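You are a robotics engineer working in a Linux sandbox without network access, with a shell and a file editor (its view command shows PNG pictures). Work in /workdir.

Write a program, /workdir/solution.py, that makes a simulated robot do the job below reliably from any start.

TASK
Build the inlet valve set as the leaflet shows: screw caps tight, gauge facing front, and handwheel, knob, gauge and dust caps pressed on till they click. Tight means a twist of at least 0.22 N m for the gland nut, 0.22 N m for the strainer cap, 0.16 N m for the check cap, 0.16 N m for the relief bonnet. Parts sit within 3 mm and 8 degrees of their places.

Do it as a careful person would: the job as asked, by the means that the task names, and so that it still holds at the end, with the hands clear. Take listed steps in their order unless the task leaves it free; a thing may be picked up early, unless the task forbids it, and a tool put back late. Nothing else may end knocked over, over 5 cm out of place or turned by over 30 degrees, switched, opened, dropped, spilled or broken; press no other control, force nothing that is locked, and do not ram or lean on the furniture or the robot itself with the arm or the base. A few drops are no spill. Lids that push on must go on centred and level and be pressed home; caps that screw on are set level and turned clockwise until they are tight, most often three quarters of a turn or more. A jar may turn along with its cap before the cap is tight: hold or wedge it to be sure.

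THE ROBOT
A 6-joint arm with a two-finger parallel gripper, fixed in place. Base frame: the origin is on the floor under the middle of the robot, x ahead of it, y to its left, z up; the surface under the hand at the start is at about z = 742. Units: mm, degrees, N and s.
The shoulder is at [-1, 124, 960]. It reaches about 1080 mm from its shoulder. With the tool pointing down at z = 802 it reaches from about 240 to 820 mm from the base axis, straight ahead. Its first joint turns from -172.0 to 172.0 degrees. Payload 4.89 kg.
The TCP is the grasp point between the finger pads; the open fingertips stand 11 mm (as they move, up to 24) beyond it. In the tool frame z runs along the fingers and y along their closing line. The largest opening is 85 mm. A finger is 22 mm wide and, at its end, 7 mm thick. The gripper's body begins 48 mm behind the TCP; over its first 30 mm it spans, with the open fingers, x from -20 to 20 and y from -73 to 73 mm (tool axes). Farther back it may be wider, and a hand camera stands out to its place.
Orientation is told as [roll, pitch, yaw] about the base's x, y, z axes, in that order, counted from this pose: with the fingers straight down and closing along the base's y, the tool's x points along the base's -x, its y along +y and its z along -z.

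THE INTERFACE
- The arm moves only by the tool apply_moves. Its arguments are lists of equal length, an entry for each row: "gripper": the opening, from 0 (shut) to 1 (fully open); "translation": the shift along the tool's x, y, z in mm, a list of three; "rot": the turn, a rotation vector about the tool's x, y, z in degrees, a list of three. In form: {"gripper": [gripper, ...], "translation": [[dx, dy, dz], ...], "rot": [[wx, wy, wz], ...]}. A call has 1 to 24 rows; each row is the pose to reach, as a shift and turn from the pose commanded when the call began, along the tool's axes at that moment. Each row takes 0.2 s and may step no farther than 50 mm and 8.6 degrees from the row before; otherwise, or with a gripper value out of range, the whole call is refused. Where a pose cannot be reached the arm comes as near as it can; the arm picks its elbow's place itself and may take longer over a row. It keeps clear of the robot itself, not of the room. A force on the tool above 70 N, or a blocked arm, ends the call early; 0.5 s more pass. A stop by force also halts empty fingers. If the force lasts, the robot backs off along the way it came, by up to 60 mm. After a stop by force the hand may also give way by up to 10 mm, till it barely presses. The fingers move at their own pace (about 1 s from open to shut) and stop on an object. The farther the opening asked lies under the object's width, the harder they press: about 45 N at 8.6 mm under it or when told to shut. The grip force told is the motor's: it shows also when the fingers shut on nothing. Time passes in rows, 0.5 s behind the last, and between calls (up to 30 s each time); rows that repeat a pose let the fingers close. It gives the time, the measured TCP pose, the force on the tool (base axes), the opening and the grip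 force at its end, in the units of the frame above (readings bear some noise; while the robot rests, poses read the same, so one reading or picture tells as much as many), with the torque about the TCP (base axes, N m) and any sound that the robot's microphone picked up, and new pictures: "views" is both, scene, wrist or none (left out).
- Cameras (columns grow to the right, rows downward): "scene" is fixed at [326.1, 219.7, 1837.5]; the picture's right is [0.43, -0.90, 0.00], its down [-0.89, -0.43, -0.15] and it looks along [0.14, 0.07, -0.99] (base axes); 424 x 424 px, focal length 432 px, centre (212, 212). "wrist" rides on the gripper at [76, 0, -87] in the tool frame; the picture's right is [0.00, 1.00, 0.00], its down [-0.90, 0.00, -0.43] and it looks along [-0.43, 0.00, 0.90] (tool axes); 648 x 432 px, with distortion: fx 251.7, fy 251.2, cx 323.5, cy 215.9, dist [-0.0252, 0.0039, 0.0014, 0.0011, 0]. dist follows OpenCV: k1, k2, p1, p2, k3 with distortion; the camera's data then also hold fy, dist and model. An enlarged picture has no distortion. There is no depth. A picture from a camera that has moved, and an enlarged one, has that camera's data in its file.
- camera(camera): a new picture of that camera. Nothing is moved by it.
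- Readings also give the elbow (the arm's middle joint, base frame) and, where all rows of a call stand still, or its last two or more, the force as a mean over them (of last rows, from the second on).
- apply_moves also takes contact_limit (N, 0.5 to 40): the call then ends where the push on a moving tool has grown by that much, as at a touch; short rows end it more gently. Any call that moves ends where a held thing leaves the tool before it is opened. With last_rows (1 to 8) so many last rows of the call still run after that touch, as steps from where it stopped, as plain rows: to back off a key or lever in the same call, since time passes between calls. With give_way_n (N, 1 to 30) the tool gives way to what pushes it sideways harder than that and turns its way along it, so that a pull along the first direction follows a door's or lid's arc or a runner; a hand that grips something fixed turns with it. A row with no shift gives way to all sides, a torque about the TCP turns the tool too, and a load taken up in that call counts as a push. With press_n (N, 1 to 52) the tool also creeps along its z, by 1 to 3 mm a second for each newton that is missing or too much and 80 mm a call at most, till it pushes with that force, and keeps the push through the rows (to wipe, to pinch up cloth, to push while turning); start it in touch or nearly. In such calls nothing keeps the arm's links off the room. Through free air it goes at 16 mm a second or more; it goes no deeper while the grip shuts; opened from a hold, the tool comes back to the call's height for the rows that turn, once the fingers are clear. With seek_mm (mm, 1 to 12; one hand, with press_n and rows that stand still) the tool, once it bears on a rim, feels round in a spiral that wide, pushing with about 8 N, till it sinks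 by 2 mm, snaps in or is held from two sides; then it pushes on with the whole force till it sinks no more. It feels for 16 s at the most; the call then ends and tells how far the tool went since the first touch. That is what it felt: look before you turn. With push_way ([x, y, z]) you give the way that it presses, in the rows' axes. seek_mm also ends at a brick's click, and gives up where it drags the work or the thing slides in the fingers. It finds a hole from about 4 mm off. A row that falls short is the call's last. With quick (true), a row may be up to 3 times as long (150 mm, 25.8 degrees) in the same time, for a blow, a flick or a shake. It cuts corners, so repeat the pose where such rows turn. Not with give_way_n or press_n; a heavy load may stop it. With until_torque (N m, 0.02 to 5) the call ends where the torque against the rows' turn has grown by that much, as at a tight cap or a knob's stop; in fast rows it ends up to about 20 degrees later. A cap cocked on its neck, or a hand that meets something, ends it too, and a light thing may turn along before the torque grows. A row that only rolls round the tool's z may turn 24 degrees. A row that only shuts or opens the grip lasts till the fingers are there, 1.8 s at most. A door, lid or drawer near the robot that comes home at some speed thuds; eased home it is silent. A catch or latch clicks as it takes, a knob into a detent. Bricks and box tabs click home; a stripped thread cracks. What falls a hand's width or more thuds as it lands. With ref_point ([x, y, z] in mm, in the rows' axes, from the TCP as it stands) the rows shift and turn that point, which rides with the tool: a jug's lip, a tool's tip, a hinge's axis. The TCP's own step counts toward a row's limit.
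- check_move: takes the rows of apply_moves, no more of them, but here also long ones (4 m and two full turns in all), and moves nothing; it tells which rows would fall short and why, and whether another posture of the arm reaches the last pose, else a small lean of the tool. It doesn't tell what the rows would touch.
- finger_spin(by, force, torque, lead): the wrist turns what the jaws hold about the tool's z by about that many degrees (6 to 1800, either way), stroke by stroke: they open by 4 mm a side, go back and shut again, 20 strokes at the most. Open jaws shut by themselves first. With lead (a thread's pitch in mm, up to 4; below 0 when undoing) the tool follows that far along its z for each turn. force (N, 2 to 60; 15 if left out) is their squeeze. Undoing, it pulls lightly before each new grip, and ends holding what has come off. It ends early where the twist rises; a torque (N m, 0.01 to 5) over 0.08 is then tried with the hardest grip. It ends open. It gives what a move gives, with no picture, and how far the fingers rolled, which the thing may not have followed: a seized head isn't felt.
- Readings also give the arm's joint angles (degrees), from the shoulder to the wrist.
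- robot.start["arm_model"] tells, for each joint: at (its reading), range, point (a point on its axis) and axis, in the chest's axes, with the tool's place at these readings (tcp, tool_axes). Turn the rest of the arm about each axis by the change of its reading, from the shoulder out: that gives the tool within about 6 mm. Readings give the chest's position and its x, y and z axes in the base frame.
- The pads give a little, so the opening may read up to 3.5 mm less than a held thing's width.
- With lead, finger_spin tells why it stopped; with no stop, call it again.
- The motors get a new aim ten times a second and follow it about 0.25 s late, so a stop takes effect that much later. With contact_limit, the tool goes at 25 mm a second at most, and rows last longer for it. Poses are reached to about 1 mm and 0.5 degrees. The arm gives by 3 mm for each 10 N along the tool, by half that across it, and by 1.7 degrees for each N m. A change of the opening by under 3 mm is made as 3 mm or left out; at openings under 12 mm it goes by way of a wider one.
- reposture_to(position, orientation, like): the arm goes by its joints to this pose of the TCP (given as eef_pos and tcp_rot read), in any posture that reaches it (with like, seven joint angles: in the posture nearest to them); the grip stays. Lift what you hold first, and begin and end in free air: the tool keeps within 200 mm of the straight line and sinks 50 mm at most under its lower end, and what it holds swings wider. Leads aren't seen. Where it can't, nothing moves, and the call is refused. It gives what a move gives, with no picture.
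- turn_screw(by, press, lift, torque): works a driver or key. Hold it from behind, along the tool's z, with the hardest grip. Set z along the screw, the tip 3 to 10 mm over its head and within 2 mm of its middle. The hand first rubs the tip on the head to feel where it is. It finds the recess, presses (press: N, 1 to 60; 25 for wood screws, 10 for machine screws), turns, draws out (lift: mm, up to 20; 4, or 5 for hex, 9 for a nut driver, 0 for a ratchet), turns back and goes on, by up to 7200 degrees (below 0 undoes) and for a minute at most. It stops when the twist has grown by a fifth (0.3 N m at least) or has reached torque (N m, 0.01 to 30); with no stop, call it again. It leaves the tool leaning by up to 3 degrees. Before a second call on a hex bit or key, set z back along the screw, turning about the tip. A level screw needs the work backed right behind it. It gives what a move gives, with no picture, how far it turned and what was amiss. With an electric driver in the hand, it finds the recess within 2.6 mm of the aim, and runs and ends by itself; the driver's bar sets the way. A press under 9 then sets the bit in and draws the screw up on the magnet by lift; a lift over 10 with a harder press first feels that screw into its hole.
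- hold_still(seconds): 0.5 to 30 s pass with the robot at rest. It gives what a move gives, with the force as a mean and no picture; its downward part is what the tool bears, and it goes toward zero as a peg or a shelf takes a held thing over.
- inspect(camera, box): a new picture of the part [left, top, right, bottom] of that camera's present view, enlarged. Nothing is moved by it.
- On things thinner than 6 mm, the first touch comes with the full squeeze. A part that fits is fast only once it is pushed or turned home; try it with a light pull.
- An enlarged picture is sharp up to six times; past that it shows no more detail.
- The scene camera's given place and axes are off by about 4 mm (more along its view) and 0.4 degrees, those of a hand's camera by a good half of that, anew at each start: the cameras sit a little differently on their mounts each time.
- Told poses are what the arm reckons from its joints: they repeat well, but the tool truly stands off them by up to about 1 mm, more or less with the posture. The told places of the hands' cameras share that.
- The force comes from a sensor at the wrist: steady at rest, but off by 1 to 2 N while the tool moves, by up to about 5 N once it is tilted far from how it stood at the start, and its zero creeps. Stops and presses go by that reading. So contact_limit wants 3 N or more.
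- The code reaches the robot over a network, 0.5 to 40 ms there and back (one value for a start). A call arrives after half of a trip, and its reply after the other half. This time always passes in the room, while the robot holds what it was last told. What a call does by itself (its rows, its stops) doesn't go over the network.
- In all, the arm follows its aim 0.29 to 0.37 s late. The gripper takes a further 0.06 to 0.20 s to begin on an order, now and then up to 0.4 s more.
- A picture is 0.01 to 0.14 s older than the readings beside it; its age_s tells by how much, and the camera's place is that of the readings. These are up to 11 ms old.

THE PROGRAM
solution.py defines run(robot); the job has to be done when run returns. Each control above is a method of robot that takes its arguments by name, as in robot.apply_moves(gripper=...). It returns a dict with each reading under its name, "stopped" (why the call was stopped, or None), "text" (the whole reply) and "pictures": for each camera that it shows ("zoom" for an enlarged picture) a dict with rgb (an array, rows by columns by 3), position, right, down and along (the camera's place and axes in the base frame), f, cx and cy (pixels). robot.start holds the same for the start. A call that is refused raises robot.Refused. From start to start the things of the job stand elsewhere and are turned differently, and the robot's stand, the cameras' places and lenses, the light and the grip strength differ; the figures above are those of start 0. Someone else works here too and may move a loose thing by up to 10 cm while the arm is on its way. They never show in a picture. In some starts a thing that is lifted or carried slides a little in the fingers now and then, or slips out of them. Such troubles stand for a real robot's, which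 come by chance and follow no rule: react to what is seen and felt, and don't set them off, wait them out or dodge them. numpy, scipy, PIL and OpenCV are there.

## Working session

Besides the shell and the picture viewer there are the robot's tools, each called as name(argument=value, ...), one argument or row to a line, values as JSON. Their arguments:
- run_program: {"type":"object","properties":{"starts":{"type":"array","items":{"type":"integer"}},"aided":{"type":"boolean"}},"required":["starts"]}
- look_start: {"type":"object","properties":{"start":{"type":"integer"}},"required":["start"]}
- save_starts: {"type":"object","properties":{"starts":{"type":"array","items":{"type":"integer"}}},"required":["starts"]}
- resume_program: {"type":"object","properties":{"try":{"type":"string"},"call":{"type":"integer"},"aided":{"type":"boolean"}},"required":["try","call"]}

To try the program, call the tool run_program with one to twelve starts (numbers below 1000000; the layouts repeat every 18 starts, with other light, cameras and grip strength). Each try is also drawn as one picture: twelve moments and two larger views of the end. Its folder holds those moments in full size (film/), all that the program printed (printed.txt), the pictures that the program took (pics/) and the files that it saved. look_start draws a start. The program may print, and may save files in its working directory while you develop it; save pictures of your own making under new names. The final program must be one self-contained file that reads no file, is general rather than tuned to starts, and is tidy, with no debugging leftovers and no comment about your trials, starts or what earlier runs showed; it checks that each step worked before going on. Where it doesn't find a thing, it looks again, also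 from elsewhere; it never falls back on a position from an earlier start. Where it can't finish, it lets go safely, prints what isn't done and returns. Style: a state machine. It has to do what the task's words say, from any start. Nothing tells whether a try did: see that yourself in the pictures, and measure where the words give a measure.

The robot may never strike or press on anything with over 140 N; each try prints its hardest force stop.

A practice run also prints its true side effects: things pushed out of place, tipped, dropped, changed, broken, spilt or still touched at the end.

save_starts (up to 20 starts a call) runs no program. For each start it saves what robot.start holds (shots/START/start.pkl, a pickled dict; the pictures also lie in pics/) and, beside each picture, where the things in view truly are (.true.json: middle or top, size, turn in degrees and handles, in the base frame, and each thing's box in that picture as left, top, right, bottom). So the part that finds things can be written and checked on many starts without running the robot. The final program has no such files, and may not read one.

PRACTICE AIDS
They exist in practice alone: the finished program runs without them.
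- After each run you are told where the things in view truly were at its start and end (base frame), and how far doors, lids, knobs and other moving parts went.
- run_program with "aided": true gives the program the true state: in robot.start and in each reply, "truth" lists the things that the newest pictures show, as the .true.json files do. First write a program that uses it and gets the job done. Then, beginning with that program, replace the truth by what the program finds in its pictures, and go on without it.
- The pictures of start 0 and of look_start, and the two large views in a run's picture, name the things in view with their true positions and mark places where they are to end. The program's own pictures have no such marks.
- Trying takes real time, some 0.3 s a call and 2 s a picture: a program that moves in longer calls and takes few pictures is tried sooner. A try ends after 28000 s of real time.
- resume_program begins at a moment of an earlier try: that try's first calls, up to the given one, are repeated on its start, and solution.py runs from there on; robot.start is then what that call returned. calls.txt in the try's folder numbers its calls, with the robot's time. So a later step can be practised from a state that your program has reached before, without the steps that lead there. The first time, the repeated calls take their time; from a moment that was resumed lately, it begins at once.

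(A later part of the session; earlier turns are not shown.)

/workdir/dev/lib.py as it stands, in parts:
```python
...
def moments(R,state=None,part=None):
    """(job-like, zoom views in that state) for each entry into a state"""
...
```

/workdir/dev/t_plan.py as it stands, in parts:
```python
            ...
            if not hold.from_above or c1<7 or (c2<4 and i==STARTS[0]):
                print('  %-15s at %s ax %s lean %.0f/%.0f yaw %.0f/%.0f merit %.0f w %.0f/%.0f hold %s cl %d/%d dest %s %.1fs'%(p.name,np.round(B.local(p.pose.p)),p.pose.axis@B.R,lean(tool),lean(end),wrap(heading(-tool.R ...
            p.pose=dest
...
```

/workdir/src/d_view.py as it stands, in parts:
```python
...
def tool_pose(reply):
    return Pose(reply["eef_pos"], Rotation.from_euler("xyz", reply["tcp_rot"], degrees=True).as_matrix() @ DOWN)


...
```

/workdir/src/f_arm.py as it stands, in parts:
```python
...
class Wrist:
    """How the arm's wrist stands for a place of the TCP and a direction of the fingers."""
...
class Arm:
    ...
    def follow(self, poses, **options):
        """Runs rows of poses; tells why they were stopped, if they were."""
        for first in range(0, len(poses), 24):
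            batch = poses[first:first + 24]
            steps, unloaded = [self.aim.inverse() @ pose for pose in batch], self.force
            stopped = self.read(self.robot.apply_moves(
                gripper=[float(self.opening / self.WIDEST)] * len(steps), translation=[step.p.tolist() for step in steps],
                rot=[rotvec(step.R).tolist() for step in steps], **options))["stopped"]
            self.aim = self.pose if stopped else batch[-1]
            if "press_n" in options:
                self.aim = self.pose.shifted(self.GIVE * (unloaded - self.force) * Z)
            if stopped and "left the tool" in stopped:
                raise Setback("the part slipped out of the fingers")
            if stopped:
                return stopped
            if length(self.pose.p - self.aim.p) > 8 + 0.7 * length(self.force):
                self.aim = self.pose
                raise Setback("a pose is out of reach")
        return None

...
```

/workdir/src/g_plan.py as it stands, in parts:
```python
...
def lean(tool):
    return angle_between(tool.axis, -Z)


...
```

```bash
cd /workdir && cat src/d_view.py; cat dev/lib.py dev/t_hand.py tr dev/edit.py; ls runs | tail -20
```

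```text
# ----------------------------------------------------------------------- pictures and fitting


def fingertip(gap):
    """How far the fingertips stand beyond the TCP at an opening: they swing on links."""
    return np.sqrt(57.5 ** 2 - (gap / 2 - 5.5) ** 2) - 33.3


def finger_boxes(gap):
    """The fingers and their links as boxes (low and high corner) in the tool's axes."""
    half, tip = gap / 2, fingertip(gap)
    boxes = [((-11, half, tip - 38), (11, half + 7.5, tip)),
             ((-11, half + 2, tip - 38), (11, half + 12, tip - 18)),
             ((-14, half + 1, tip - 50), (14, half + 21, tip - 32)),
             ((-20, 0.6 * half, -80), (20, max(half + 31, 62), tip - 50))]
    mirror = np.array([1, -1, 1])
    return [np.sort(np.array(box) * side, 0) for box in boxes for side in (1, mirror)]


def tool_pose(reply):
    return Pose(reply["eef_pos"], Rotation.from_euler("xyz", reply["tcp_rot"], degrees=True).as_matrix() @ DOWN)


class View:
    """A picture with its camera's pose and lens, and the hand as it stood in it."""

    def __init__(self, picture, mount=np.zeros(6), tool=None, gap=85.0):
        axes = np.column_stack([picture["right"], picture["down"], picture["along"]])
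        self.told = Pose(picture["position"], Rotation.from_matrix(axes).as_matrix())
        self.pose = self.told.nudged(mount)
        self.focal = np.array([picture["f"], picture.get("fy", picture["f"])])
        self.centre = np.array([picture["cx"], picture["cy"]]) - 0.5
        self.radial = picture["dist"][:2] if "dist" in picture else None
        self.rgb, self.tool, self.gap = picture["rgb"], tool, gap
        self.size = np.array(self.rgb.shape[1::-1])
        self.blurred = {}

    def tones(self, blur):
        """Log brightness, redness and yellowness; the last two hardly change in shadows."""
        if blur not in self.blurred:
            red, green, blue = cv2.split(np.log(cv2.GaussianBlur(self.rgb.astype(np.float32), (0, 0), blur) + 6))
            self.blurred[blur] = cv2.merge([(red + green + blue) / 3, red - green, (red + green) / 2 - blue])
        return self.blurred[blur]

    def hues(self, cast):
        """Redness and yellowness without the camera's colour cast, as one index for each pixel."""
        steps = np.uint16(np.clip((self.tones(0.8)[..., 1:] - np.float32(cast)) * 50 + 128.5, 0, 255))
        return steps[..., 0] * 256 + steps[..., 1]

    def project(self, points, pose=None):
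        local = (pose or self.pose).local(points)
        flat = local[..., :2] / np.maximum(local[..., 2:], 1.0)
        if self.radial is not None:
            square = np.minimum((flat ** 2).sum(-1, keepdims=True), 4.0)
            flat = flat * (1 + self.radial[0] * square + self.radial[1] * square ** 2)
        return flat * self.focal + self.centre

    def scale(self, point):
        """Pixels for each mm at a point."""
        return self.focal[0] / max(self.pose.local(point)[2], 1.0)

    def blur(self, point):
        """The smoothing that suits edges at a point."""
        return 1.3 if self.scale(point) > 5 else 0.8

    def sees(self, points, margin=3):
        """Which of the points are in the picture and not behind a finger."""
        pixels = self.project(points)
        seen = ((pixels > margin) & (pixels < self.size - 1 - margin)).all(-1)
        if self.tool is not None:
            eye = self.tool.local(self.pose.p)
            rays = self.tool.local(points[seen]) - eye + 1e-9
            free = np.ones(len(rays), bool)
            for low, high in finger_boxes(self.gap):
                ends = (low - 0.7 - eye) / rays, (high + 0.7 - eye) / rays
                enter, leave = np.minimum(*ends).max(1), np.maximum(*ends).min(1)
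                free &= (enter > leave) | (enter > 1) | (leave < 0)
            seen[seen] = free
        return seen


def sample(image, pixels):
    pixels = np.float32(pixels)
    return cv2.remap(image, pixels[..., 0], pixels[..., 1], cv2.INTER_LINEAR, borderMode=cv2.BORDER_REPLICATE)


class Trace:
    """The edges of a posed shape in one view, with the picture's edges found across each of their points."""

    def __init__(self, view, shape, pose, reach, covers=()):
        self.view = view
        self.scale = view.scale(pose(shape.middle))
        points, tangents = shape.edges(pose.local(view.pose.p), max(0.9, 3.5 / self.scale))
        seen = view.sees(pose(points))
        for cover, place in covers:
            seen &= ~cover.hides(place.local(pose(points)), place.local(view.pose.p))
        self.points = points[seen]
        if not seen.any():
            return
        self.pixels = view.project(pose(self.points))
        along = unit(view.project(pose(self.points + 0.1 * tangents[seen])) - self.pixels)
        self.normals = along[:, ::-1] * [1, -1]
        half = int(reach * self.scale) + 3
        across = np.arange(-half - 1, half + 2)
        line = self.pixels[:, None] + across[:, None] * self.normals[:, None]
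        blur = view.blur(pose.p)
        tones = sum(sample(view.tones(blur), line + k * blur * along[:, None]) for k in (-1.5, 0, 1.5)) / 3
        emphasis = np.float32([0.1, 1.5, 1.1] if shape.patterned else [1, 1.6, 1.3])
        slope = length((tones[:, 2:] - tones[:, :-2]) * emphasis) * blur
        before, peak, after = slope[:, :-2], slope[:, 1:-1], slope[:, 2:]
        self.strength = ((peak > before) & (peak >= after)) * peak ** 2 / (peak ** 2 + 0.08 ** 2)
        self.offsets = across[2:-2] + np.clip((after - before) / (2 * (2 * peak - before - after) + 1e-9), -1, 1)

    def match(self, moved, width):
        """For points moved across by some pixels: the offset of the edge near each, and how firm it is."""
        width = np.hypot(width * self.scale, 0.6)
        weights = self.strength * np.exp(-0.5 * ((self.offsets - moved[:, None]) / width) ** 2)
        total = weights.sum(1) + 1e-9
        return (weights * self.offsets).sum(1) / total, np.minimum(total, 1.0)


def align(shape, views, place, slack, widths, covers=(), camera=None):
    """Finds the change, each entry within about its slack, that lays the shape's edges on those in the views.

    place(change) gives the shape's pose and camera(change, view) that of a camera. The edges are
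    sought within each of the widths in turn. Returns the change and the share of edges found.
    """
    slack = np.asarray(slack, float)
    free = np.diag(slack)[slack > 0]
    amount = np.zeros(len(free))
    share = 0.0
    for width in widths:
        change = amount @ free
        for view in views if camera else ():
            view.pose = camera(change, view)
        traces = [Trace(view, shape, place(change), 3 * width, covers) for view in views]
        traces = [trace for trace in traces if len(trace.points) > 5]
        if not traces:
            return change, 0.0
        trials = [(trial, place(trial)) for trial in change + 1e-3 * free]
        slopes = []
        for trace in traces:
            pixels = [trace.view.project(pose(trace.points), camera and camera(trial, trace.view))
                      for trial, pose in trials]
            slopes.append(1e3 * ((np.array(pixels) - trace.pixels) * trace.normals).sum(2).T)
        step = np.zeros(len(free))
        for narrowing in np.linspace(1.0, 0.6, 8):
            normal, target, found = np.eye(len(free)), -amount, []
            for trace, slope in zip(traces, slopes):
                offsets, firmness = trace.match(slope @ step, width * narrowing)
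                weights = firmness / (9 * ((width * trace.scale) ** 2 + 0.4))
                normal = normal + slope.T @ (slope * weights[:, None])
                target = target + slope.T @ (weights * offsets)
                found.append(firmness)
            step = np.linalg.solve(normal, target)
        amount = amount + step
        share = np.concatenate(found).mean()
    return amount @ free, share


def fit(shape, views, pose, slack, widths=(1.5, 0.8, 0.4, 0.2), axes=np.eye(3), covers=()):
    """Refines a pose; slack limits its shifts along and turns about the axes. Also gives the share of edges found."""
    pivot = pose(shape.middle)

    def place(change):
        return pose.turned(turn(axes @ change[3:]), pivot).shifted(axes @ change[:3])

    change, share = align(shape, views, place, slack, widths, covers)
    return place(change), share


import glob,pickle,sys,time,json
sys.path.insert(0,'/workdir')
from dev.mosaic import mosaic
PIXEL_SHIFT=0.5
exec(compile(''.join(open(f).read() for f in sorted(glob.glob('/workdir/src/*.py'))),'all.py','exec'))
np.set_printoptions(precision=2,suppress=True,linewidth=200)
def draw(view,items,im=None,up=1):
    if im is None: im=cv2.resize(view.rgb,None,fx=up,fy=up,interpolation=cv2.INTER_CUBIC)
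    for shape,pose in items:
        pts,_=shape.edges(pose.local(view.pose.p),max(.3,5/up/view.scale(pose.p))); pts=pose(pts); pts=pts[view.sees(pts)]
        for u,v in (view.project(pts)+.5)*up-.5: cv2.circle(im,(int(u*16),int(v*16)),10,(255,0,255),-1,cv2.LINE_AA,4)
    return im
def load(run):
    o,yaw,T,out=pickle.load(open(f'/workdir/runs/{run}/data.pkl','rb'))
    return Pose(o,turn(yaw*Z)),T,[(n,View(p,tool=tool_pose(r),gap=r['finger_gap'])) for n,p,t,r in out]
def energy(items,rs,zs,cover=None):
    E=np.zeros((len(zs),len(rs))); N=E+1e-6
    a=np.linspace(0,2*np.pi,72,endpoint=False); ring=np.column_stack([np.cos(a),np.sin(a),0*a]); tg=np.column_stack([-np.sin(a),np.cos(a),0*a])
    for v,pose in items:
        t=v.tones(0.9)
        for i,z in enumerate(zs):
            P=rs[:,None,None]*ring+z*Z
            uv=v.project(pose(P)); al=unit(v.project(pose(P+.1*tg))-uv); n=al[...,::-1]*[1,-1]
            g=length((sample(t,uv+.7*n)-sample(t,uv-.7*n))*[1,1.6,1.3]); h=length((sample(t,uv+.7*al)-sample(t,uv-.7*al))*[1,1.6,1.3])
            g=np.maximum(g-2*h,0); ok=v.sees(pose(P))
            E[i]+=(ok*g/(g+.12)).sum(1); N[i]+=ok.sum(1)
    return E/N
def show_energy(E,rs,zs,prof=None,S=30):
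    from scipy import ndimage as nd
    pk=(E==nd.maximum_filter(E,(15,5)))&(E>0.35*E.max())
    print(' '.join('(%.2f,%.1f):%.2f'%(rs[j],zs[i],E[i,j]) for i,j in zip(*np.nonzero(pk))))
    im=cv2.resize(E[::-1]/E.max(),(int((rs[-1]-rs[0])*S),int((zs[-1]-zs[0])*S)))
    im=cv2.applyColorMap(np.uint8(255*im),cv2.COLORMAP_INFERNO)
    if prof is not None: cv2.polylines(im,[np.int32([[(r-rs[0])*S,(zs[-1]-z)*S] for r,z in prof])],False,(0,255,0))
    return im
def truth(i):
    T=json.load(open(f'/workdir/shots/{i%18}/pics/000_scene.true.json'))['things']
    s=[np.array(t['centre']) for t in T if t['name']=='fibre seal']
    o=(s[0]+s[1])/2; o[2]-=11.5
    return Pose(o,turn(heading(s[1]-s[0])*Z)),T
class Run:
    def __init__(s,name):
        s.d=f'/workdir/runs/{name}'; s.log,s.notes=pickle.load(open(s.d+'/log.pkl','rb')); s.by={l[0]:l for l in s.log}
    def view(s,n,mount=np.zeros(6)):
        kind=s.by[n][1]; fs=sorted(glob.glob(f'{s.d}/pics/*_%s.json'%('zoom' if kind=='inspect' else 'wrist')),key=lambda x:int(x.split('/')[-1].split('_')[0]))[kind!='inspect':]
        f=fs[[l[0] for l in s.log if l[1]==kind and l[2]['camera']=='wrist'].index(n)]; p=json.load(open(f)); p['rgb']=cv2.imread(f[:-4]+'png')[...,::-1].copy()
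        r=s.by[n][3]; return View(p,np.array(mount),tool_pose(r),r['finger_gap'])
STARTS=(18,20,22,26,29,30,31,32,33,34)
KIND={'seat bush':'bush','strainer basket':'basket','check poppet':'poppet','relief piston':'piston','tap spindle':'spindle','check spring':'cspring','relief spring':'rspring','spring collar':'collar','gland nut':'nut','strainer cap':'scap','check cap':'ccap','relief bonnet':'bonnet','tap handwheel':'wheel','test knob':'knob','pressure gauge':'gauge','dust cap':'dust','fibre seal':'seal'}
def thaw(d):
    v=View.__new__(View); v.__dict__.update(d); v.rgb=cv2.imdecode(d['rgb'],1); v.blurred={}; v.heed=np.float32(1)
    for k in('told','pose','tool'): setattr(v,k,Pose(*d[k]))
    return v
def data(i,kind):
    notes=pickle.load(open(f'/workdir/runs/011_start{i}/log.pkl','rb'))[1]
    return [(d and thaw(d),e) for k,d,e in notes if k==kind]

def setup(i):
    S=data(i,'survey'); B=Pose(*S[0][1]); V=[v for v,e in S]; body=B@BODY_ON_BOARD
    pts=B(grid((-370,-60,0),(370,80,0),10).reshape(-1,3))
    cast=np.median(np.vstack([sample(v.tones(.8),v.project(pts)[None])[0][v.sees(pts)] for v in V]),0)[1:]-USUAL_WOOD
    for v in V:
        v.rgb=v.rgb[22:,12:1765]; v.centre=v.centre-[12,22]; v.size=np.array(v.rgb.shape[1::-1]); v.blurred={}
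    return B,V,Terrain(B,[(BODY,body)]),cast
TRUE={'filter seal':'fibre seal','gauge seal':'fibre seal','handwheel':'tap handwheel','blue dust cap':'dust cap','red dust cap':'dust cap'}
def melt(x):
    if isinstance(x,tuple) and x and x[0]=='Pose': return Pose(*x[1:])
    if isinstance(x,tuple) and x and x[0]=='arr': return np.array(x[1])
    if isinstance(x,list): return [melt(y) for y in x]
    return x
class Fake: pass
def moments(R,state=None,part=None):
    """(job-like, zoom views in that state) for each entry into a state"""
    S=[n for n in R.notes if n[0]=='state']
    for a,b in zip(S,S[1:]+[(0,10**9)]):
        if state not in (None,a[2]) or part not in (None,a[3]): continue
        j=Job.__new__(Job); j.parts=leaflet(); s=a[4]
        for p,d in zip(j.parts,s['parts']):
            for k,v in d.items(): setattr(p,k,melt(v))
        for k,v in s['job'].items(): setattr(j,k,next(p for p in j.parts if p.name==v[1]) if isinstance(v,tuple) and v and v[0]=='Part' else melt(v))
        j.mount=np.array(s['mount']); j.n=a[1]; j.n1=b[1]; j.state=a[2]
        j.ns=[l[0] for l in R.log if a[1]<l[0]<=b[1] and l[1]=='inspect']
        j.get=lambda j=j:[R.view(n,j.mount) for n in j.ns]
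        yield j
from dev.lib import *
import os
for run in sorted(os.path.basename(d) for a in sys.argv[1:] for d in glob.glob('/workdir/runs/'+a+'*')):
    R=Run(run); out=[]
    for j in moments(R):
        if j.state not in('INSERT','SET_DOWN') or not j.ns: continue
        r=R.by[j.ns[0]][3]; tool=tool_pose(r); pose=tool@j.held; c=pose(j.part.shape.middle)
        T=[t for n in j.ns for t in R.by[n][3].get('truth') or [] if t['name']==TRUE.get(j.part.name,j.part.name) and length(c-t['centre'])<30]
        if not T: continue
        d=(T[0]['centre']-c)@tool.R; dt=min(T[0]['tilt'],180-T[0]['tilt'])-min(angle_between(pose.axis,Z),angle_between(pose.axis,-Z))
        if length(d)>1.7 or abs(dt)>2: out.append('%s #%d %s %.0f'%(j.part.name,j.ns[0],np.round(d,1),dt))
    print(run,'; '.join(out))
#!/bin/bash
sed -n "/$2/,/$3/p" /workdir/runs/$1/trace.txt | sed -E "s/'stopped': .stopped in row [0-9]+: the force on the tool changed by as much.{0,95}/TOUCH/; s/'push_way': [^]]*//; s/[][,'{}]//g; s/ +/ /g; s/contact_limit: /cl/; s/ apply / /; s/ Tz -?0.0[0-9]?//" | grep . | cut -c1-${4:-220}
def sub(name,*pairs):
    import glob
    p=glob.glob(f'/workdir/src/{name}*')[0] if '/' not in name else name; s=open(p).read()
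    for a,b in zip(pairs[::2],pairs[1::2]):
        assert s.count(a)==1,(p,s.count(a),a)
        s=s.replace(a,b)
    open(p,'w').write(s)
def span(name,start,end,new):
    import glob
    p=glob.glob(f'/workdir/src/{name}*')[0]; s=open(p).read()
    assert s.count(start)==1,(p,s.count(start),start)
    a=s.index(start); b=s.index(end,a+1) if end else len(s)
    open(p,'w').write(s[:a]+new+s[b:])
011_start31
011_start32
011_start33
011_start34
012_start0
012_start1
014_start11
014_start12
014_start13
014_start15
014_start2
014_start4
014_start5
014_start8
015_start12
015_start4
015_start5
016_start12
016_start4
016_start5
```

```bash
cd /workdir && tail -40 solution.py; cat dev/trace.py dev/proxy.py; for r in 2 4 5 8 11 12 13 15; do echo "== $r"; cat runs/014_start$r/printed.txt | cut -c1-150; done
```

```text
        if who not in('refine','attempt','on_site'):
            R=views[0].tool.R if who=='measure_load' else job.body.R
            log('  fit',who,[v.n for v in views],'d',np.round((o[0].p-(job.arm.pose@job.held if who=='measure_load' else pose).p)@R,2).tolist(),'rot',rotvec(o[0].R@(job.arm.pose@job.held if who=='measure_load' else pose).R.T)@R,'%.2f'%o[1])
        return o
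    G['fit']=newfit
    for st in State:
        if st is State.END: continue
        def make(st,old):
            def new():
                notes.append(('state',r.n,st.name,job.part.name,_snap(job))); cur[0]=st.name
                if job.body: r.frame=job.body
                log('==',st.name,job.part.name,'#%d t=%.0f'%(r.n,r.last['time']),L(job.part.pose) or '')
                if _STOP and (st.name,job.part.name)==_STOP: raise _Halt
                if _HOOK:
                    o=_HOOK(job,st)
                    if o: return o
                return old()
            return new
        setattr(job,st.name.lower(),make(st,getattr(job,st.name.lower())))
    try: job.run(state)
    except _Halt: pass
    except Exception: say(_tb.format_exc()[-900:])
    finally:
        r.dump(notes); _bi.print('\n'.join(said))
def _HOOK(job,st):
    name=job.part.name; arm=job.arm
    if st is State.LOCATE and name not in('strainer basket','filter seal'): return State.NEXT_STEP
    if st is State.INSERT and name=='filter seal':
        job.lower=lambda level,allowance: arm.feel(level-arm.aim.p[2]-1.5,limit=6,stride=2)
    if st is State.VERIFY and name=='filter seal':
        arm.grip(24.5); log('EXP from',job.body.local(job.part.pose.p),arm.gap)
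        arm.settle(Pose(job.part.pose.p+(5+24+3)*Z,arm.aim.R))
        f0=arm.force; out=[]
        for k in range(26):
            arm.follow([arm.aim.shifted(-1.5*Z)]*2); f=(arm.force-f0)@job.body.R
            out.append('%.1f:%.0f/%.0f/%.0f'%(job.body.local(arm.pose.p)[2]-fingertip(arm.gap)-4.7,*f))
            if f[2]>32: break
        log('EXP',arm.gap,' '.join(out)); job.withdraw()
    if st in(State.NEXT_STEP,State.PICK,State.RECOVER) and name=='filter seal' and 'lower' in vars(job):
        log('EXP end',job.part.pose and job.body.local(job.part.pose.p),[(job.body.local(t['centre']),t['tilt']) for t in job.robot.truth['strainer basket']]); raise _Halt


import traceback as _tb, base64 as _b64, zlib as _zlib, builtins as _bi
np.set_printoptions(precision=1,suppress=True,linewidth=250)
def _freeze(x):
    if isinstance(x,Pose): return ('Pose',x.p.tolist(),x.R.tolist())
    if isinstance(x,np.ndarray): return ('arr',x.tolist())
    if isinstance(x,Part): return ('Part',x.name)
    if isinstance(x,list): return [_freeze(y) for y in x]
    if isinstance(x,np.generic): return x.item()
    return x
def _melt(x,job):
    if isinstance(x,tuple) and x and x[0]=='Pose': return Pose(*x[1:])
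    if isinstance(x,tuple) and x and x[0]=='arr': return np.array(x[1])
    if isinstance(x,tuple) and x and x[0]=='Part': return next(p for p in job.parts if p.name==x[1])
    if isinstance(x,list): return [_melt(y,job) for y in x]
    return x
_STATIC=('name','shape','hues','site','seat','tip','onto','torque','clicks','reversible','shade','stands')
def _snap(job):
    return dict(job={k:_freeze(v) for k,v in vars(job).items() if k not in('robot','arm','eye','parts','terrain','views') and not callable(v) or isinstance(v,Pose)},
                parts=[{k:_freeze(v) for k,v in vars(p).items() if k not in _STATIC} for p in job.parts],
                arm={k:_freeze(getattr(job.arm,k)) for k in('aim','opening','clicked','pose','gap','force')},mount=job.eye.mount.tolist())
def _restore(job,s):
    for k,v in s['job'].items(): setattr(job,k,_melt(v,job))
    for p,d in zip(job.parts,s['parts']):
        for k,v in d.items(): setattr(p,k,_melt(v,job))
    for k,v in s['arm'].items(): setattr(job.arm,k,_melt(v,job))
    job.eye.mount=np.array(s['mount']); job.terrain=job.terrain_without()
_RESUME=None; _STOP=None; _HOOK=None
class _Halt(Exception): pass
def run(robot):
    r=_Proxy(robot); notes=[]; f=open('trace.txt','w',buffering=1); G=globals(); said=[]
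    def log(*a,**k): _bi.print(*a,file=f)
    def say(*a,**k):
        log(*a)
        if not str(a[0]).startswith('   #'): said.append(' '.join(map(str,a)))
    G['print']=say; G['log']=log
    if 'eef_pos' not in r.start or _RESUME: r.start=dict(r.hold_still(seconds=.5)); r.start['pictures']=r.camera(camera='wrist')['pictures']
    job=Job(r); r.verbose=True; state=State.FIND_BOARD
    if _RESUME:
        name,s=_pickle.loads(_zlib.decompress(_b64.b64decode(_RESUME))); _restore(job,s); state=State[name]; r.frame=job.body
    L=lambda pose:pose and '%s ax%s'%(job.body.local(pose.p),np.degrees(np.arcsin(np.clip(pose.axis@job.body.R,-1,1))))
    def wrapm(obj,name,after):
        old=getattr(obj,name)
        def new(*a,**k):
            o=old(*a,**k); after(o,*a); return o
        setattr(obj,name,new)
    def viewed(v,*a): v.n=r.n
    wrapm(Eye,'view',viewed)
    def pano(v,*a):
        d=dict(v.__dict__); d['rgb']=cv2.imencode('.png',np.uint8(v.rgb+.5))[1]; d['blurred']={}
        for k in('told','pose','tool'): d[k]=(d[k].p,d[k].R)
        notes.append(('pano',r.n,d))
    wrapm(Eye,'panorama',pano)
    wrapm(Finder,'sort_out',lambda o,*a:log('  survey','; '.join('%s %s'%(p.name,L(q)) for p,q in o.items())))
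    wrapm(Finder,'candidates',lambda o,F,p,sp,*e:e and log('  cands',[v.n for v in F.views],' | '.join('%.2f %s'%(s,L(q)) for s,q in o[:3])))
    wrapm(Finder,'presence',lambda o,F,p,q:log('  presence %.2f'%o,[v.n for v in F.views],L(q)))
    cur=[None]
    olds=Arm.settle
    def news(s,*g):
        n=r.n; olds(s,*g); notes.append(('settle',n,r.n,g[-1].p))
    Arm.settle=news
    wrapm(Finder,'mark',lambda o,F,p,q,v:cur[0]=='PICK' and log('  mark %.2f'%o))
    oldfit=G['fit']
    def newfit(shape,views,pose,*a,**k):
        o=oldfit(shape,views,pose,*a,**k); who=_tb.extract_stack(limit=2)[0].name
        if who not in('refine','attempt','on_site'):
            R=views[0].tool.R if who=='measure_load' else job.body.R
            log('  fit',who,[v.n for v in views],'d',np.round((o[0].p-(job.arm.pose@job.held if who=='measure_load' else pose).p)@R,2).tolist(),'rot',rotvec(o[0].R@(job.arm.pose@job.held if who=='measure_load' else pose).R.T)@R,'%.2f'%o[1])
        return o
    G['fit']=newfit
    for st in State:
        if st is State.END: continue
        def make(st,old):
            def new():
                notes.append(('state',r.n,st.name,job.part.name,_snap(job))); cur[0]=st.name
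                if job.body: r.frame=job.body
                log('==',st.name,job.part.name,'#%d t=%.0f'%(r.n,r.last['time']),L(job.part.pose) or '')
                if _STOP and (st.name,job.part.name)==_STOP: raise _Halt
                if _HOOK:
                    o=_HOOK(job,st)
                    if o: return o
                return old()
            return new
        setattr(job,st.name.lower(),make(st,getattr(job,st.name.lower())))
    try: job.run(state)
    except _Halt: pass
    except Exception: say(_tb.format_exc()[-900:])
    finally:
        r.dump(notes); _bi.print('\n'.join(said))


import pickle as _pickle, time as _time
class _Proxy:
    def __init__(s,robot):
        s._r=robot; s.start=robot.start; s.Refused=robot.Refused; s.n=0; s.log=[]; s.truth={}; s.verbose=False; s.frame=Pose()
        s._note(robot.start); s.last=robot.start
    def _note(s,o):
        names={t['name'] for t in o.get('truth') or []}
        for n in names: s.truth[n]=[t for t in o['truth'] if t['name']==n]
    def __getattr__(s,name):
        def call(**kw):
            s.n+=1
            o=getattr(s._r,name)(**kw); s._note(o)
            if 'eef_pos' in o: s.last=o
            opts={k:v for k,v in kw.items() if k not in('gripper','translation','rot')}
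            s.log.append((s.n,name,opts,{k:v for k,v in {**s.last,**o}.items() if k!='pictures'}))
            if s.verbose and 'eef_pos' in o:
                std=('time','eef_pos','tcp_rot','ft_force','ft_torque','finger_gap','grasp_force','joint angles','elbow','chest position','chest axes','text','pictures','truth',"joints allow a turn about the tool's z of")
                print('   #',s.n,name[:5],opts or '',np.round(s.frame.local(o['eef_pos']),1).tolist(),o['tcp_rot'][2],'F',o['ft_force'],'Tz',o['ft_torque'][2],'gap',o['finger_gap'],o['grasp_force'],{k:(v[:150] if isinstance(v,str) else v) for k,v in o.items() if k not in std and v is not None and k!='mean force' and not k.startswith('stopped in')} or '')
            return o
        return call
    def dump(s,extra=None): _pickle.dump((s.log,extra),open('log.pkl','wb'))
== 2
seat bush, INSERT: the part slipped out of the fingers
The valve set is built.
== 4
The valve set is built.
== 5
The valve set is built.
== 8
strainer basket, PICK: the part has moved
filter seal, INSERT: the part doesn't go in
pressure gauge, INSERT: the part doesn't go in
pressure gauge, INSERT: the part doesn't go in
The valve set is built.
== 11
seat bush, PICK: the part has moved
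The valve set is built.
== 12
filter seal, INSERT: the part doesn't go in
The valve set is built.
== 13
relief piston, PICK: a pose is out of reach
relief piston, PICK: a pose is out of reach
relief piston, PICK: a pose is out of reach
relief piston, PICK: a pose is out of reach
relief piston, PICK: a pose is out of reach
relief piston, PICK: a pose is out of reach
check cap, INSERT: the part slipped out of the fingers
The valve set is built.
== 15
check poppet, PICK: the fingers met something on their way down
check poppet, PICK: the fingers met something on their way down
The valve set is built.
```

View /workdir/start0/pics/000_scene.png

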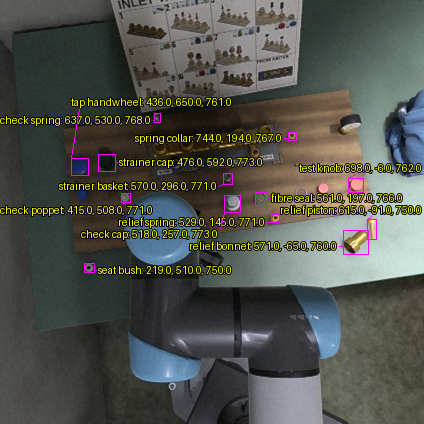

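```bash
cd /workdir && ./tr 014_start13 "== LOCATE relief piston" "== LOCATE tap spindle" 190 | head -90; ./py - <<'E'
from dev.lib import *
R=Run('014_start13')
for j in moments(R,'PICK','relief piston'):
    for l in R.log:
        if j.n<l[0]<=j.n1 and l[1]=='apply_moves':
            t=tool_pose(l[3]); w=Wrist(t.p,t.axis); print(l[0],t.p,'lean %.0f'%lean(t),l[3]['joint angles'],'r %.0f st %.0f'%(w.radius,w.stretch),l[3]['text'][:200].replace('\n',' ') if l[0]==j.n1 else '')
E
```

```text
== LOCATE relief piston #124 t=189 135.9 -245.2 -1.8 ax -0.2 -83.3 -6.7
 # 125 86.2 -261.3 129.3 30.9 F -0.3 0.3 -0.3 gap 19.6 0.0 
 # 127 186.1 -260.4 129.8 30.9 F -0.4 -0.2 -0.3 gap 19.6 0.1 
 cands 126 128 2.00 136.2 -244.5 -0.4 ax -0.5 -81. -9. | 1.98 136.2 -244.4 -0.7 ax -0.5 -81.5 -8.5 | 1.05 136.3 -250. -10.1 ax 0. 0. 90.
== PICK relief piston #128 t=194 136.2 -244.5 -0.4 ax -0.5 -81. -9. 
 # 129 135.9 -281.7 90.6 30.0 F 1.4 1.2 1.4 gap 22.4 0.0 out of reach approached as far as the arm can: "row 13 (row 13: the arm would meet the robots body; short by 12.0 mm and 0.0 degrees)
relief piston PICK: a pose is out of reach
== RECOVER relief piston #129 t=201 136.2 -244.5 -0.4 ax -0.5 -81. -9. 
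 # 130 hold_ seconds: 2 135.7 -281.7 90.8 30.0 F 1.2 1.1 1.4 gap 22.4 0.0 
 # 131 135.5 -281.6 95.7 30.0 F 0.9 1.2 1.0 gap 22.4 0.1 
== SURVEY relief piston #131 t=205 136.2 -244.5 -0.4 ax -0.5 -81. -9. 
 # 132 261.8 -165.5 330.0 30.9 F -0.7 0.0 -0.4 gap 0.0 33.3 
 # 139 -17.8 -175.3 330.2 30.9 F -0.4 -0.1 -0.2 gap 0.0 33.1 
 # 146 -298.1 -165.5 329.6 30.8 F -0.4 -0.4 -0.2 gap 0.0 32.9 
 # 153 -147.1 19.7 329.4 115.5 F -0.6 0.2 -0.3 gap 0.0 33.0 
 # 160 108.6 18.7 330.0 -51.9 F -0.7 0.0 -0.5 gap 0.0 33.3 
 # 161 113.0 18.7 330.3 -54.2 F -0.4 -0.1 -0.3 gap 0.0 33.0 
 survey relief piston 136.4 -245.1 -1.2 ax -1.1 -80.9 -9. ; tap spindle -409.9 -220.5 0.1 ax-75. 8.2 -12.5; filter seal -99.3 -155.8 8.3 ax 0. 0. 90.; gauge seal 100. -155.6 8.4 ax 0. 0. 90.
== LOCATE relief piston #167 t=227 136.4 -245.1 -1.2 ax -1.1 -80.9 -9. 
 # 168 141.7 -201.9 145.9 89.2 F -0.1 0.2 -0.3 gap 0.0 33.3 
 # 169 144.2 -220.6 130.5 100.5 F -0.5 0.2 -0.4 gap 0.0 32.9 
 # 171 109.3 -314.5 129.7 101.0 F -0.3 0.2 -0.4 gap 0.0 33.0 
 cands 170 172 2.01 136.5 -244.2 -1. ax -0.8 -80.9 -9. | 2.01 136.5 -244.2 -1. ax -0.8 -80.9 -9. | 0.96 135. -251. -11.2 ax 0. 0. 90.
== PICK relief piston #172 t=266 136.5 -244.2 -1. ax -0.8 -80.9 -9. 
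 # 173 136.7 -281.6 91.9 30.3 F 0.9 1.3 1.1 gap 22.0 0.0 out of reach approached as far as the arm can: "row 15 (row 15: the arm would meet the robots body; short by 12.0 mm and 0.0 degrees)
relief piston PICK: a pose is out of reach
== RECOVER relief piston #173 t=271 136.5 -244.2 -1. ax -0.8 -80.9 -9. 
 # 174 hold_ seconds: 2 136.4 -281.5 92.0 30.3 F 1.1 1.3 1.1 gap 22.0 0.1 
 # 175 136.3 -281.3 96.7 30.3 F 0.8 1.3 0.7 gap 22.0 0.1 
== SURVEY relief piston #175 t=275 136.5 -244.2 -1. ax -0.8 -80.9 -9. 
 # 176 271.5 -219.6 329.5 30.5 F -0.6 0.0 -0.4 gap 0.0 33.2 
 # 183 -8.9 -228.4 330.2 30.5 F -0.2 -0.3 -0.2 gap 0.0 33.3 
 # 190 -289.0 -218.4 330.3 31.0 F -0.6 -0.1 -0.3 gap 0.0 33.4 
 # 197 -138.6 -33.8 330.5 115.7 F -0.7 -0.4 -0.5 gap 0.0 33.0 
 # 204 117.3 -34.4 330.8 -51.6 F -0.8 0.1 -0.3 gap 0.0 32.9 
 # 205 120.6 -33.9 330.8 -54.3 F -0.7 0.1 -0.4 gap 0.0 33.1 
 survey relief piston 136.2 -245.2 -1.4 ax -1.2 -80.9 -9. ; tap spindle -409.9 -220.2 -0.7 ax-74.9 8.3 -12.5; filter seal -99. -155.5 7.2 ax 0. 0. 90.; gauge seal 99.6 -155.7 8.1 ax 0. 0. 90
== LOCATE relief piston #211 t=297 136.2 -245.2 -1.4 ax -1.2 -80.9 -9. 
 # 212 128.1 -221.4 129.7 -39.2 F -0.5 0.2 -0.1 gap 0.0 32.9 
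 # 214 162.1 -314.4 130.0 -39.2 F -0.5 0.5 -0.6 gap 0.0 32.9 
 cands 213 215 1.98 135.9 -244.3 -0.9 ax -0.4 -81. -9. | 1.98 135.9 -244.3 -0.9 ax -0.4 -81. -9. | 0.99 136.2 -249.4 -12.1 ax 0. 0. 90.
== PICK relief piston #215 t=333 135.9 -244.3 -0.9 ax -0.4 -81. -9. 
 # 216 135.9 -280.8 89.9 30.2 F 1.2 1.3 1.1 gap 22.0 0.1 out of reach approached as far as the arm can: "row 22 (row 22: the arm would meet the robots body; short by 11.0 mm and 0.0 degrees)
relief piston PICK: a pose is out of reach
== RECOVER relief piston #216 t=340 135.9 -244.3 -0.9 ax -0.4 -81. -9. 
 # 217 hold_ seconds: 2 135.9 -280.9 90.0 30.2 F 1.2 1.3 1.1 gap 22.0 0.1 
 # 218 135.7 -280.9 95.0 30.2 F 0.9 1.5 0.7 gap 22.0 0.1 
== SURVEY relief piston #218 t=344 135.9 -244.3 -0.9 ax -0.4 -81. -9. 
 # 219 308.1 -181.4 330.5 30.9 F -0.8 0.1 -0.3 gap 0.0 33.1 
 # 226 28.0 -191.0 329.9 30.7 F -0.2 -0.2 0.1 gap 0.0 33.1 
 # 233 -251.6 -181.4 329.7 30.7 F -0.5 -0.4 -0.3 gap 0.0 33.0 
 # 240 -101.8 4.6 330.8 115.7 F -0.6 -0.2 -0.3 gap 0.0 33.1 
 # 247 154.6 4.7 329.5 -51.4 F -0.9 0.1 -0.3 gap 0.0 32.7 
 # 248 158.2 5.2 329.8 -54.1 F -0.8 -0.2 -0.4 gap 0.0 33.0 
 survey relief piston 136.1 -245.2 -1.7 ax -0.1 -83.2 -6.8; tap spindle -409.5 -220.5 1.6 ax-75. 8. -12.5; filter seal -99.5 -155.8 8.3 ax 0. 0. 90.; gauge seal 99.9 -155.7 8.2 ax 0. 0. 90.;
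== LOCATE relief piston #254 t=366 136.1 -245.2 -1.7 ax -0.1 -83.2 -6.8
 # 255 187.0 -260.3 129.6 30.7 F -0.7 -0.1 -0.5 gap 0.0 33.2 
 # 257 86.2 -261.0 129.5 30.6 F -0.5 -0.4 0.0 gap 0.0 33.5 
 cands 256 258 2.00 136.1 -244.3 -1. ax -0.5 -81. -9. | 1.98 136.2 -244.2 -1.3 ax -0.6 -81.6 -8.4 | 1.05 136.1 -249.7 -10.8 ax 0. 0. 90.
== PICK relief piston #258 t=402 136.1 -244.3 -1. ax -0.5 -81. -9. 
 # 259 135.7 -280.4 87.8 30.4 F 0.9 1.4 1.2 gap 22.0 0.2 out of reach approached as far as the arm can: "row 14 (row 14: the arm would meet the robots body; short by 8.0 mm and 0.0 degrees)"
relief piston PICK: a pose is out of reach
== RECOVER relief piston #259 t=408 136.1 -244.3 -1. ax -0.5 -81. -9. 
 # 260 hold_ seconds: 2 135.7 -280.3 87.9 30.4 F 0.9 1.3 1.2 gap 22.0 0.0 
 # 261 135.9 -280.6 92.8 30.4 F 1.0 1.2 0.9 gap 22.0 0.1 
== SURVEY relief piston #261 t=412 136.1 -244.3 -1. ax -0.5 -81. -9. 
 # 262 255.5 -173.5 329.5 30.8 F -0.7 -0.2 -0.4 gap 0.0 33.5 
 # 269 -23.8 -182.5 330.1 30.7 F -0.5 -0.3 -0.3 gap 0.0 32.6 
 # 276 -304.3 -171.8 331.2 30.7 F -0.5 -0.1 -0.3 gap 0.0 33.0 
 # 283 -153.9 13.1 329.8 115.7 F -0.7 -0.3 -0.3 gap 0.0 33.4 
 # 290 102.0 12.6 329.6 -51.7 F -0.8 0.1 0.0 gap 0.0 33.0 
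 # 291 105.6 13.2 329.8 -54.3 F -0.6 -0.1 -0.2 gap 0.0 33.2 
 survey relief piston 136.4 -245.4 -1.6 ax -0.5 -83.2 -6.8; tap spindle -410. -220.3 0.5 ax-74.9 8.2 -12.5; filter seal -99.4 -155.6 8.4 ax 0. 0. 90.; gauge seal 100. -155.8 8.2 ax 0. 0. 90.
== LOCATE relief piston #297 t=434 136.4 -245.4 -1.6 ax -0.5 -83.2 -6.8
 # 298 141.0 -202.8 145.5 89.2 F -1.0 -0.2 -0.1 gap 0.0 33.4 
 # 299 143.3 -220.6 129.2 100.8 F -0.4 0.0 -0.2 gap 0.0 32.6 
 # 301 109.7 -314.8 129.7 100.7 F -0.4 -0.5 -0.1 gap 0.0 33.6 
 cands 300 302 2.01 136.5 -244.3 -0.5 ax -0.8 -80.9 -9. | 2.00 136.4 -244.2 -0.9 ax -0.6 -81.8 -8.2 | 1.00 137.7 -294.9 -1.5 ax-3.2 83.5 -5.6
== PICK relief piston #302 t=473 136.5 -244.3 -0.5 ax -0.8 -80.9 -9. 
 # 303 136.3 -284.9 95.0 30.2 F 1.3 1.1 1.4 gap 22.0 0.0 out of reach approached as far as the arm can: "row 15 (row 15: the arm would meet the robots body; short by 15.0 mm and 0.0 degrees)
relief piston PICK: a pose is out of reach
== RECOVER relief piston #303 t=478 136.5 -244.3 -0.5 ax -0.8 -80.9 -9. 
 # 304 hold_ seconds: 2 136.2 -285.0 95.0 30.3 F 1.2 1.3 1.3 gap 22.0 0.1 
 # 305 136.1 -284.9 100.0 30.3 F 1.0 1.1 0.8 gap 22.0 0.2 
== SURVEY relief piston #305 t=482 136.5 -244.3 -0.5 ax -0.8 -80.9 -9. 
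 # 306 280.8 -219.4 329.0 30.7 F -0.5 0.0 -0.5 gap 0.0 33.2 
 # 313 0.5 -229.7 329.9 30.6 F -0.3 -0.4 -0.4 gap 0.0 33.0 
 # 320 -280.3 -219.3 329.6 31.0 F -0.6 -0.3 -0.3 gap 0.0 33.0 
 # 327 -129.0 -34.9 330.3 115.7 F -0.7 -0.4 -0.4 gap 0.0 33.0 
 # 334 127.0 -35.2 330.1 -51.9 F -0.6 0.0 -0.3 gap 0.0 33.1 
129 [459.4 -23.1 841. ] lean 44 [-52.0, 6.3, 0.0, 159.6, 173.4, 46.5, -79.1] r 276 st 148 time: 200.7 eef_pos: [459.4, -23.1, 841.0] tcp_rot: [0.1, -44.0, 30.0] ft_force: [1.4, 1.2, 1.4] ft_torque: [-0.18, 0.28, 0.0] finger_gap: 22.4 grasp_force: 0.0 joint angles: [-52.0, 6.3, 0.0, 159.6, 
173 [459.8 -23.7 842.3] lean 44 [-52.0, 6.1, 0.0, 159.6, 173.4, 46.5, -79.1] r 276 st 148 time: 270.9 eef_pos: [459.8, -23.7, 842.3] tcp_rot: [-0.2, -44.1, 30.3] ft_force: [0.9, 1.3, 1.1] ft_torque: [-0.18, 0.2, -0.04] finger_gap: 22.0 grasp_force: 0.0 joint angles: [-52.0, 6.1, 0.0, 159.6
216 [460.1 -22.6 840.3] lean 44 [-51.7, 6.8, 0.0, 159.6, 174.3, 46.6, -78.7] r 276 st 148 time: 339.9 eef_pos: [460.1, -22.6, 840.3] tcp_rot: [-0.1, -43.9, 30.2] ft_force: [1.2, 1.3, 1.1] ft_torque: [-0.17, 0.23, -0.01] finger_gap: 22.0 grasp_force: 0.1 joint angles: [-51.7, 6.8, 0.0, 159.
259 [460.4 -22.2 838.2] lean 44 [-51.7, 7.5, 0.0, 159.5, 174.5, 46.6, -79.1] r 277 st 149 time: 407.8 eef_pos: [460.4, -22.2, 838.2] tcp_rot: [0.0, -43.9, 30.4] ft_force: [0.9, 1.4, 1.2] ft_torque: [-0.2, 0.22, -0.03] finger_gap: 22.0 grasp_force: 0.2 joint angles: [-51.7, 7.5, 0.0, 159.5,
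303 [456.8 -25.1 845.4] lean 44 [-52.9, 4.2, 0.0, 159.8, 170.8, 46.2, -80.3] r 273 st 147 time: 478.4 eef_pos: [456.8, -25.1, 845.4] tcp_rot: [-0.2, -44.2, 30.2] ft_force: [1.3, 1.1, 1.4] ft_torque: [-0.18, 0.28, 0.01] finger_gap: 22.0 grasp_force: 0.0 joint angles: [-52.9, 4.2, 0.0, 159.8
346 [456.3 -24.4 845.2] lean 44 [-52.7, 3.9, 0.0, 159.7, 170.3, 46.6, -80.3] r 274 st 148 time: 547.6 eef_pos: [456.3, -24.4, 845.2] tcp_rot: [0.0, -43.8, 30.2] ft_force: [0.9, 1.1, 1.0] ft_torque: [-0.15, 0.2, 0.0] finger_gap: 22.0 grasp_force: 0.1 joint angles: [-52.7, 3.9, 0.0, 159.7, 1
389 [461.  -22.4 789.8] lean 39 [-47.9, 22.0, 0.0, 158.5, 189.9, 52.1, -75.1] r 287 st 155 
391 [461.2 -21.6 782.7] lean 39 [-47.8, 24.7, 0.0, 158.5, 192.6, 52.1, -74.9] r 287 st 156 
392 [461.4 -21.8 765.3] lean 39 [-47.8, 31.1, 0.0, 158.2, 198.8, 52.1, -74.9] r 288 st 158 
393 [461.4 -21.8 765.3] lean 39 [-47.8, 31.1, 0.0, 158.2, 198.8, 52.2, -74.9] r 288 st 158 
394 [461.5 -21.9 774.9] lean 39 [-47.8, 27.5, 0.0, 158.4, 195.4, 52.1, -74.9] r 288 st 157 time: 623.2 eef_pos: [461.5, -21.9, 774.9] tcp_rot: [-0.1, -38.8, 30.4] ft_force: [0.6, 0.7, 0.6] mean force: [0.72, 0.78, 0.39] ft_torque: [-0.1, 0.13, -0.01] finger_gap: 7.7 grasp_force: 40.8 joint 
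406 [549.8  14.6 838.2] lean 0 [-14.2, 14.7, 0.0, 123.2, 137.9, 89.9, -74.7] r 490 st 390 
408 [549.9  14.6 831.7] lean 0 [-14.2, 15.6, 0.0, 123.4, 139.1, 89.9, -75.2] r 490 st 388 
409 [550.3  14.5 806.4] lean 0 [-14.2, 18.8, 0.0, 124.5, 143.3, 89.9, -75.2] r 490 st 382 
410 [550.3  14.5 806.4] lean 0 [-14.2, 18.8, 0.0, 124.5, 143.3, 89.9, -75.2] r 490 st 382 
411 [550.   14.7 816.9] lean 0 [-14.2, 17.4, 0.0, 124.1, 141.6, 89.9, -75.2] r 490 st 384 time: 654.8 eef_pos: [550.0, 14.7, 816.9] tcp_rot: [0.0, -0.1, 61.0] ft_force: [-1.0, -0.4, -0.9] mean force: [-0.86, -0.35, -0.83] ft_torque: [0.06, -0.14, 0.0] finger_gap: 7.9 grasp_force: 40.7 join
```

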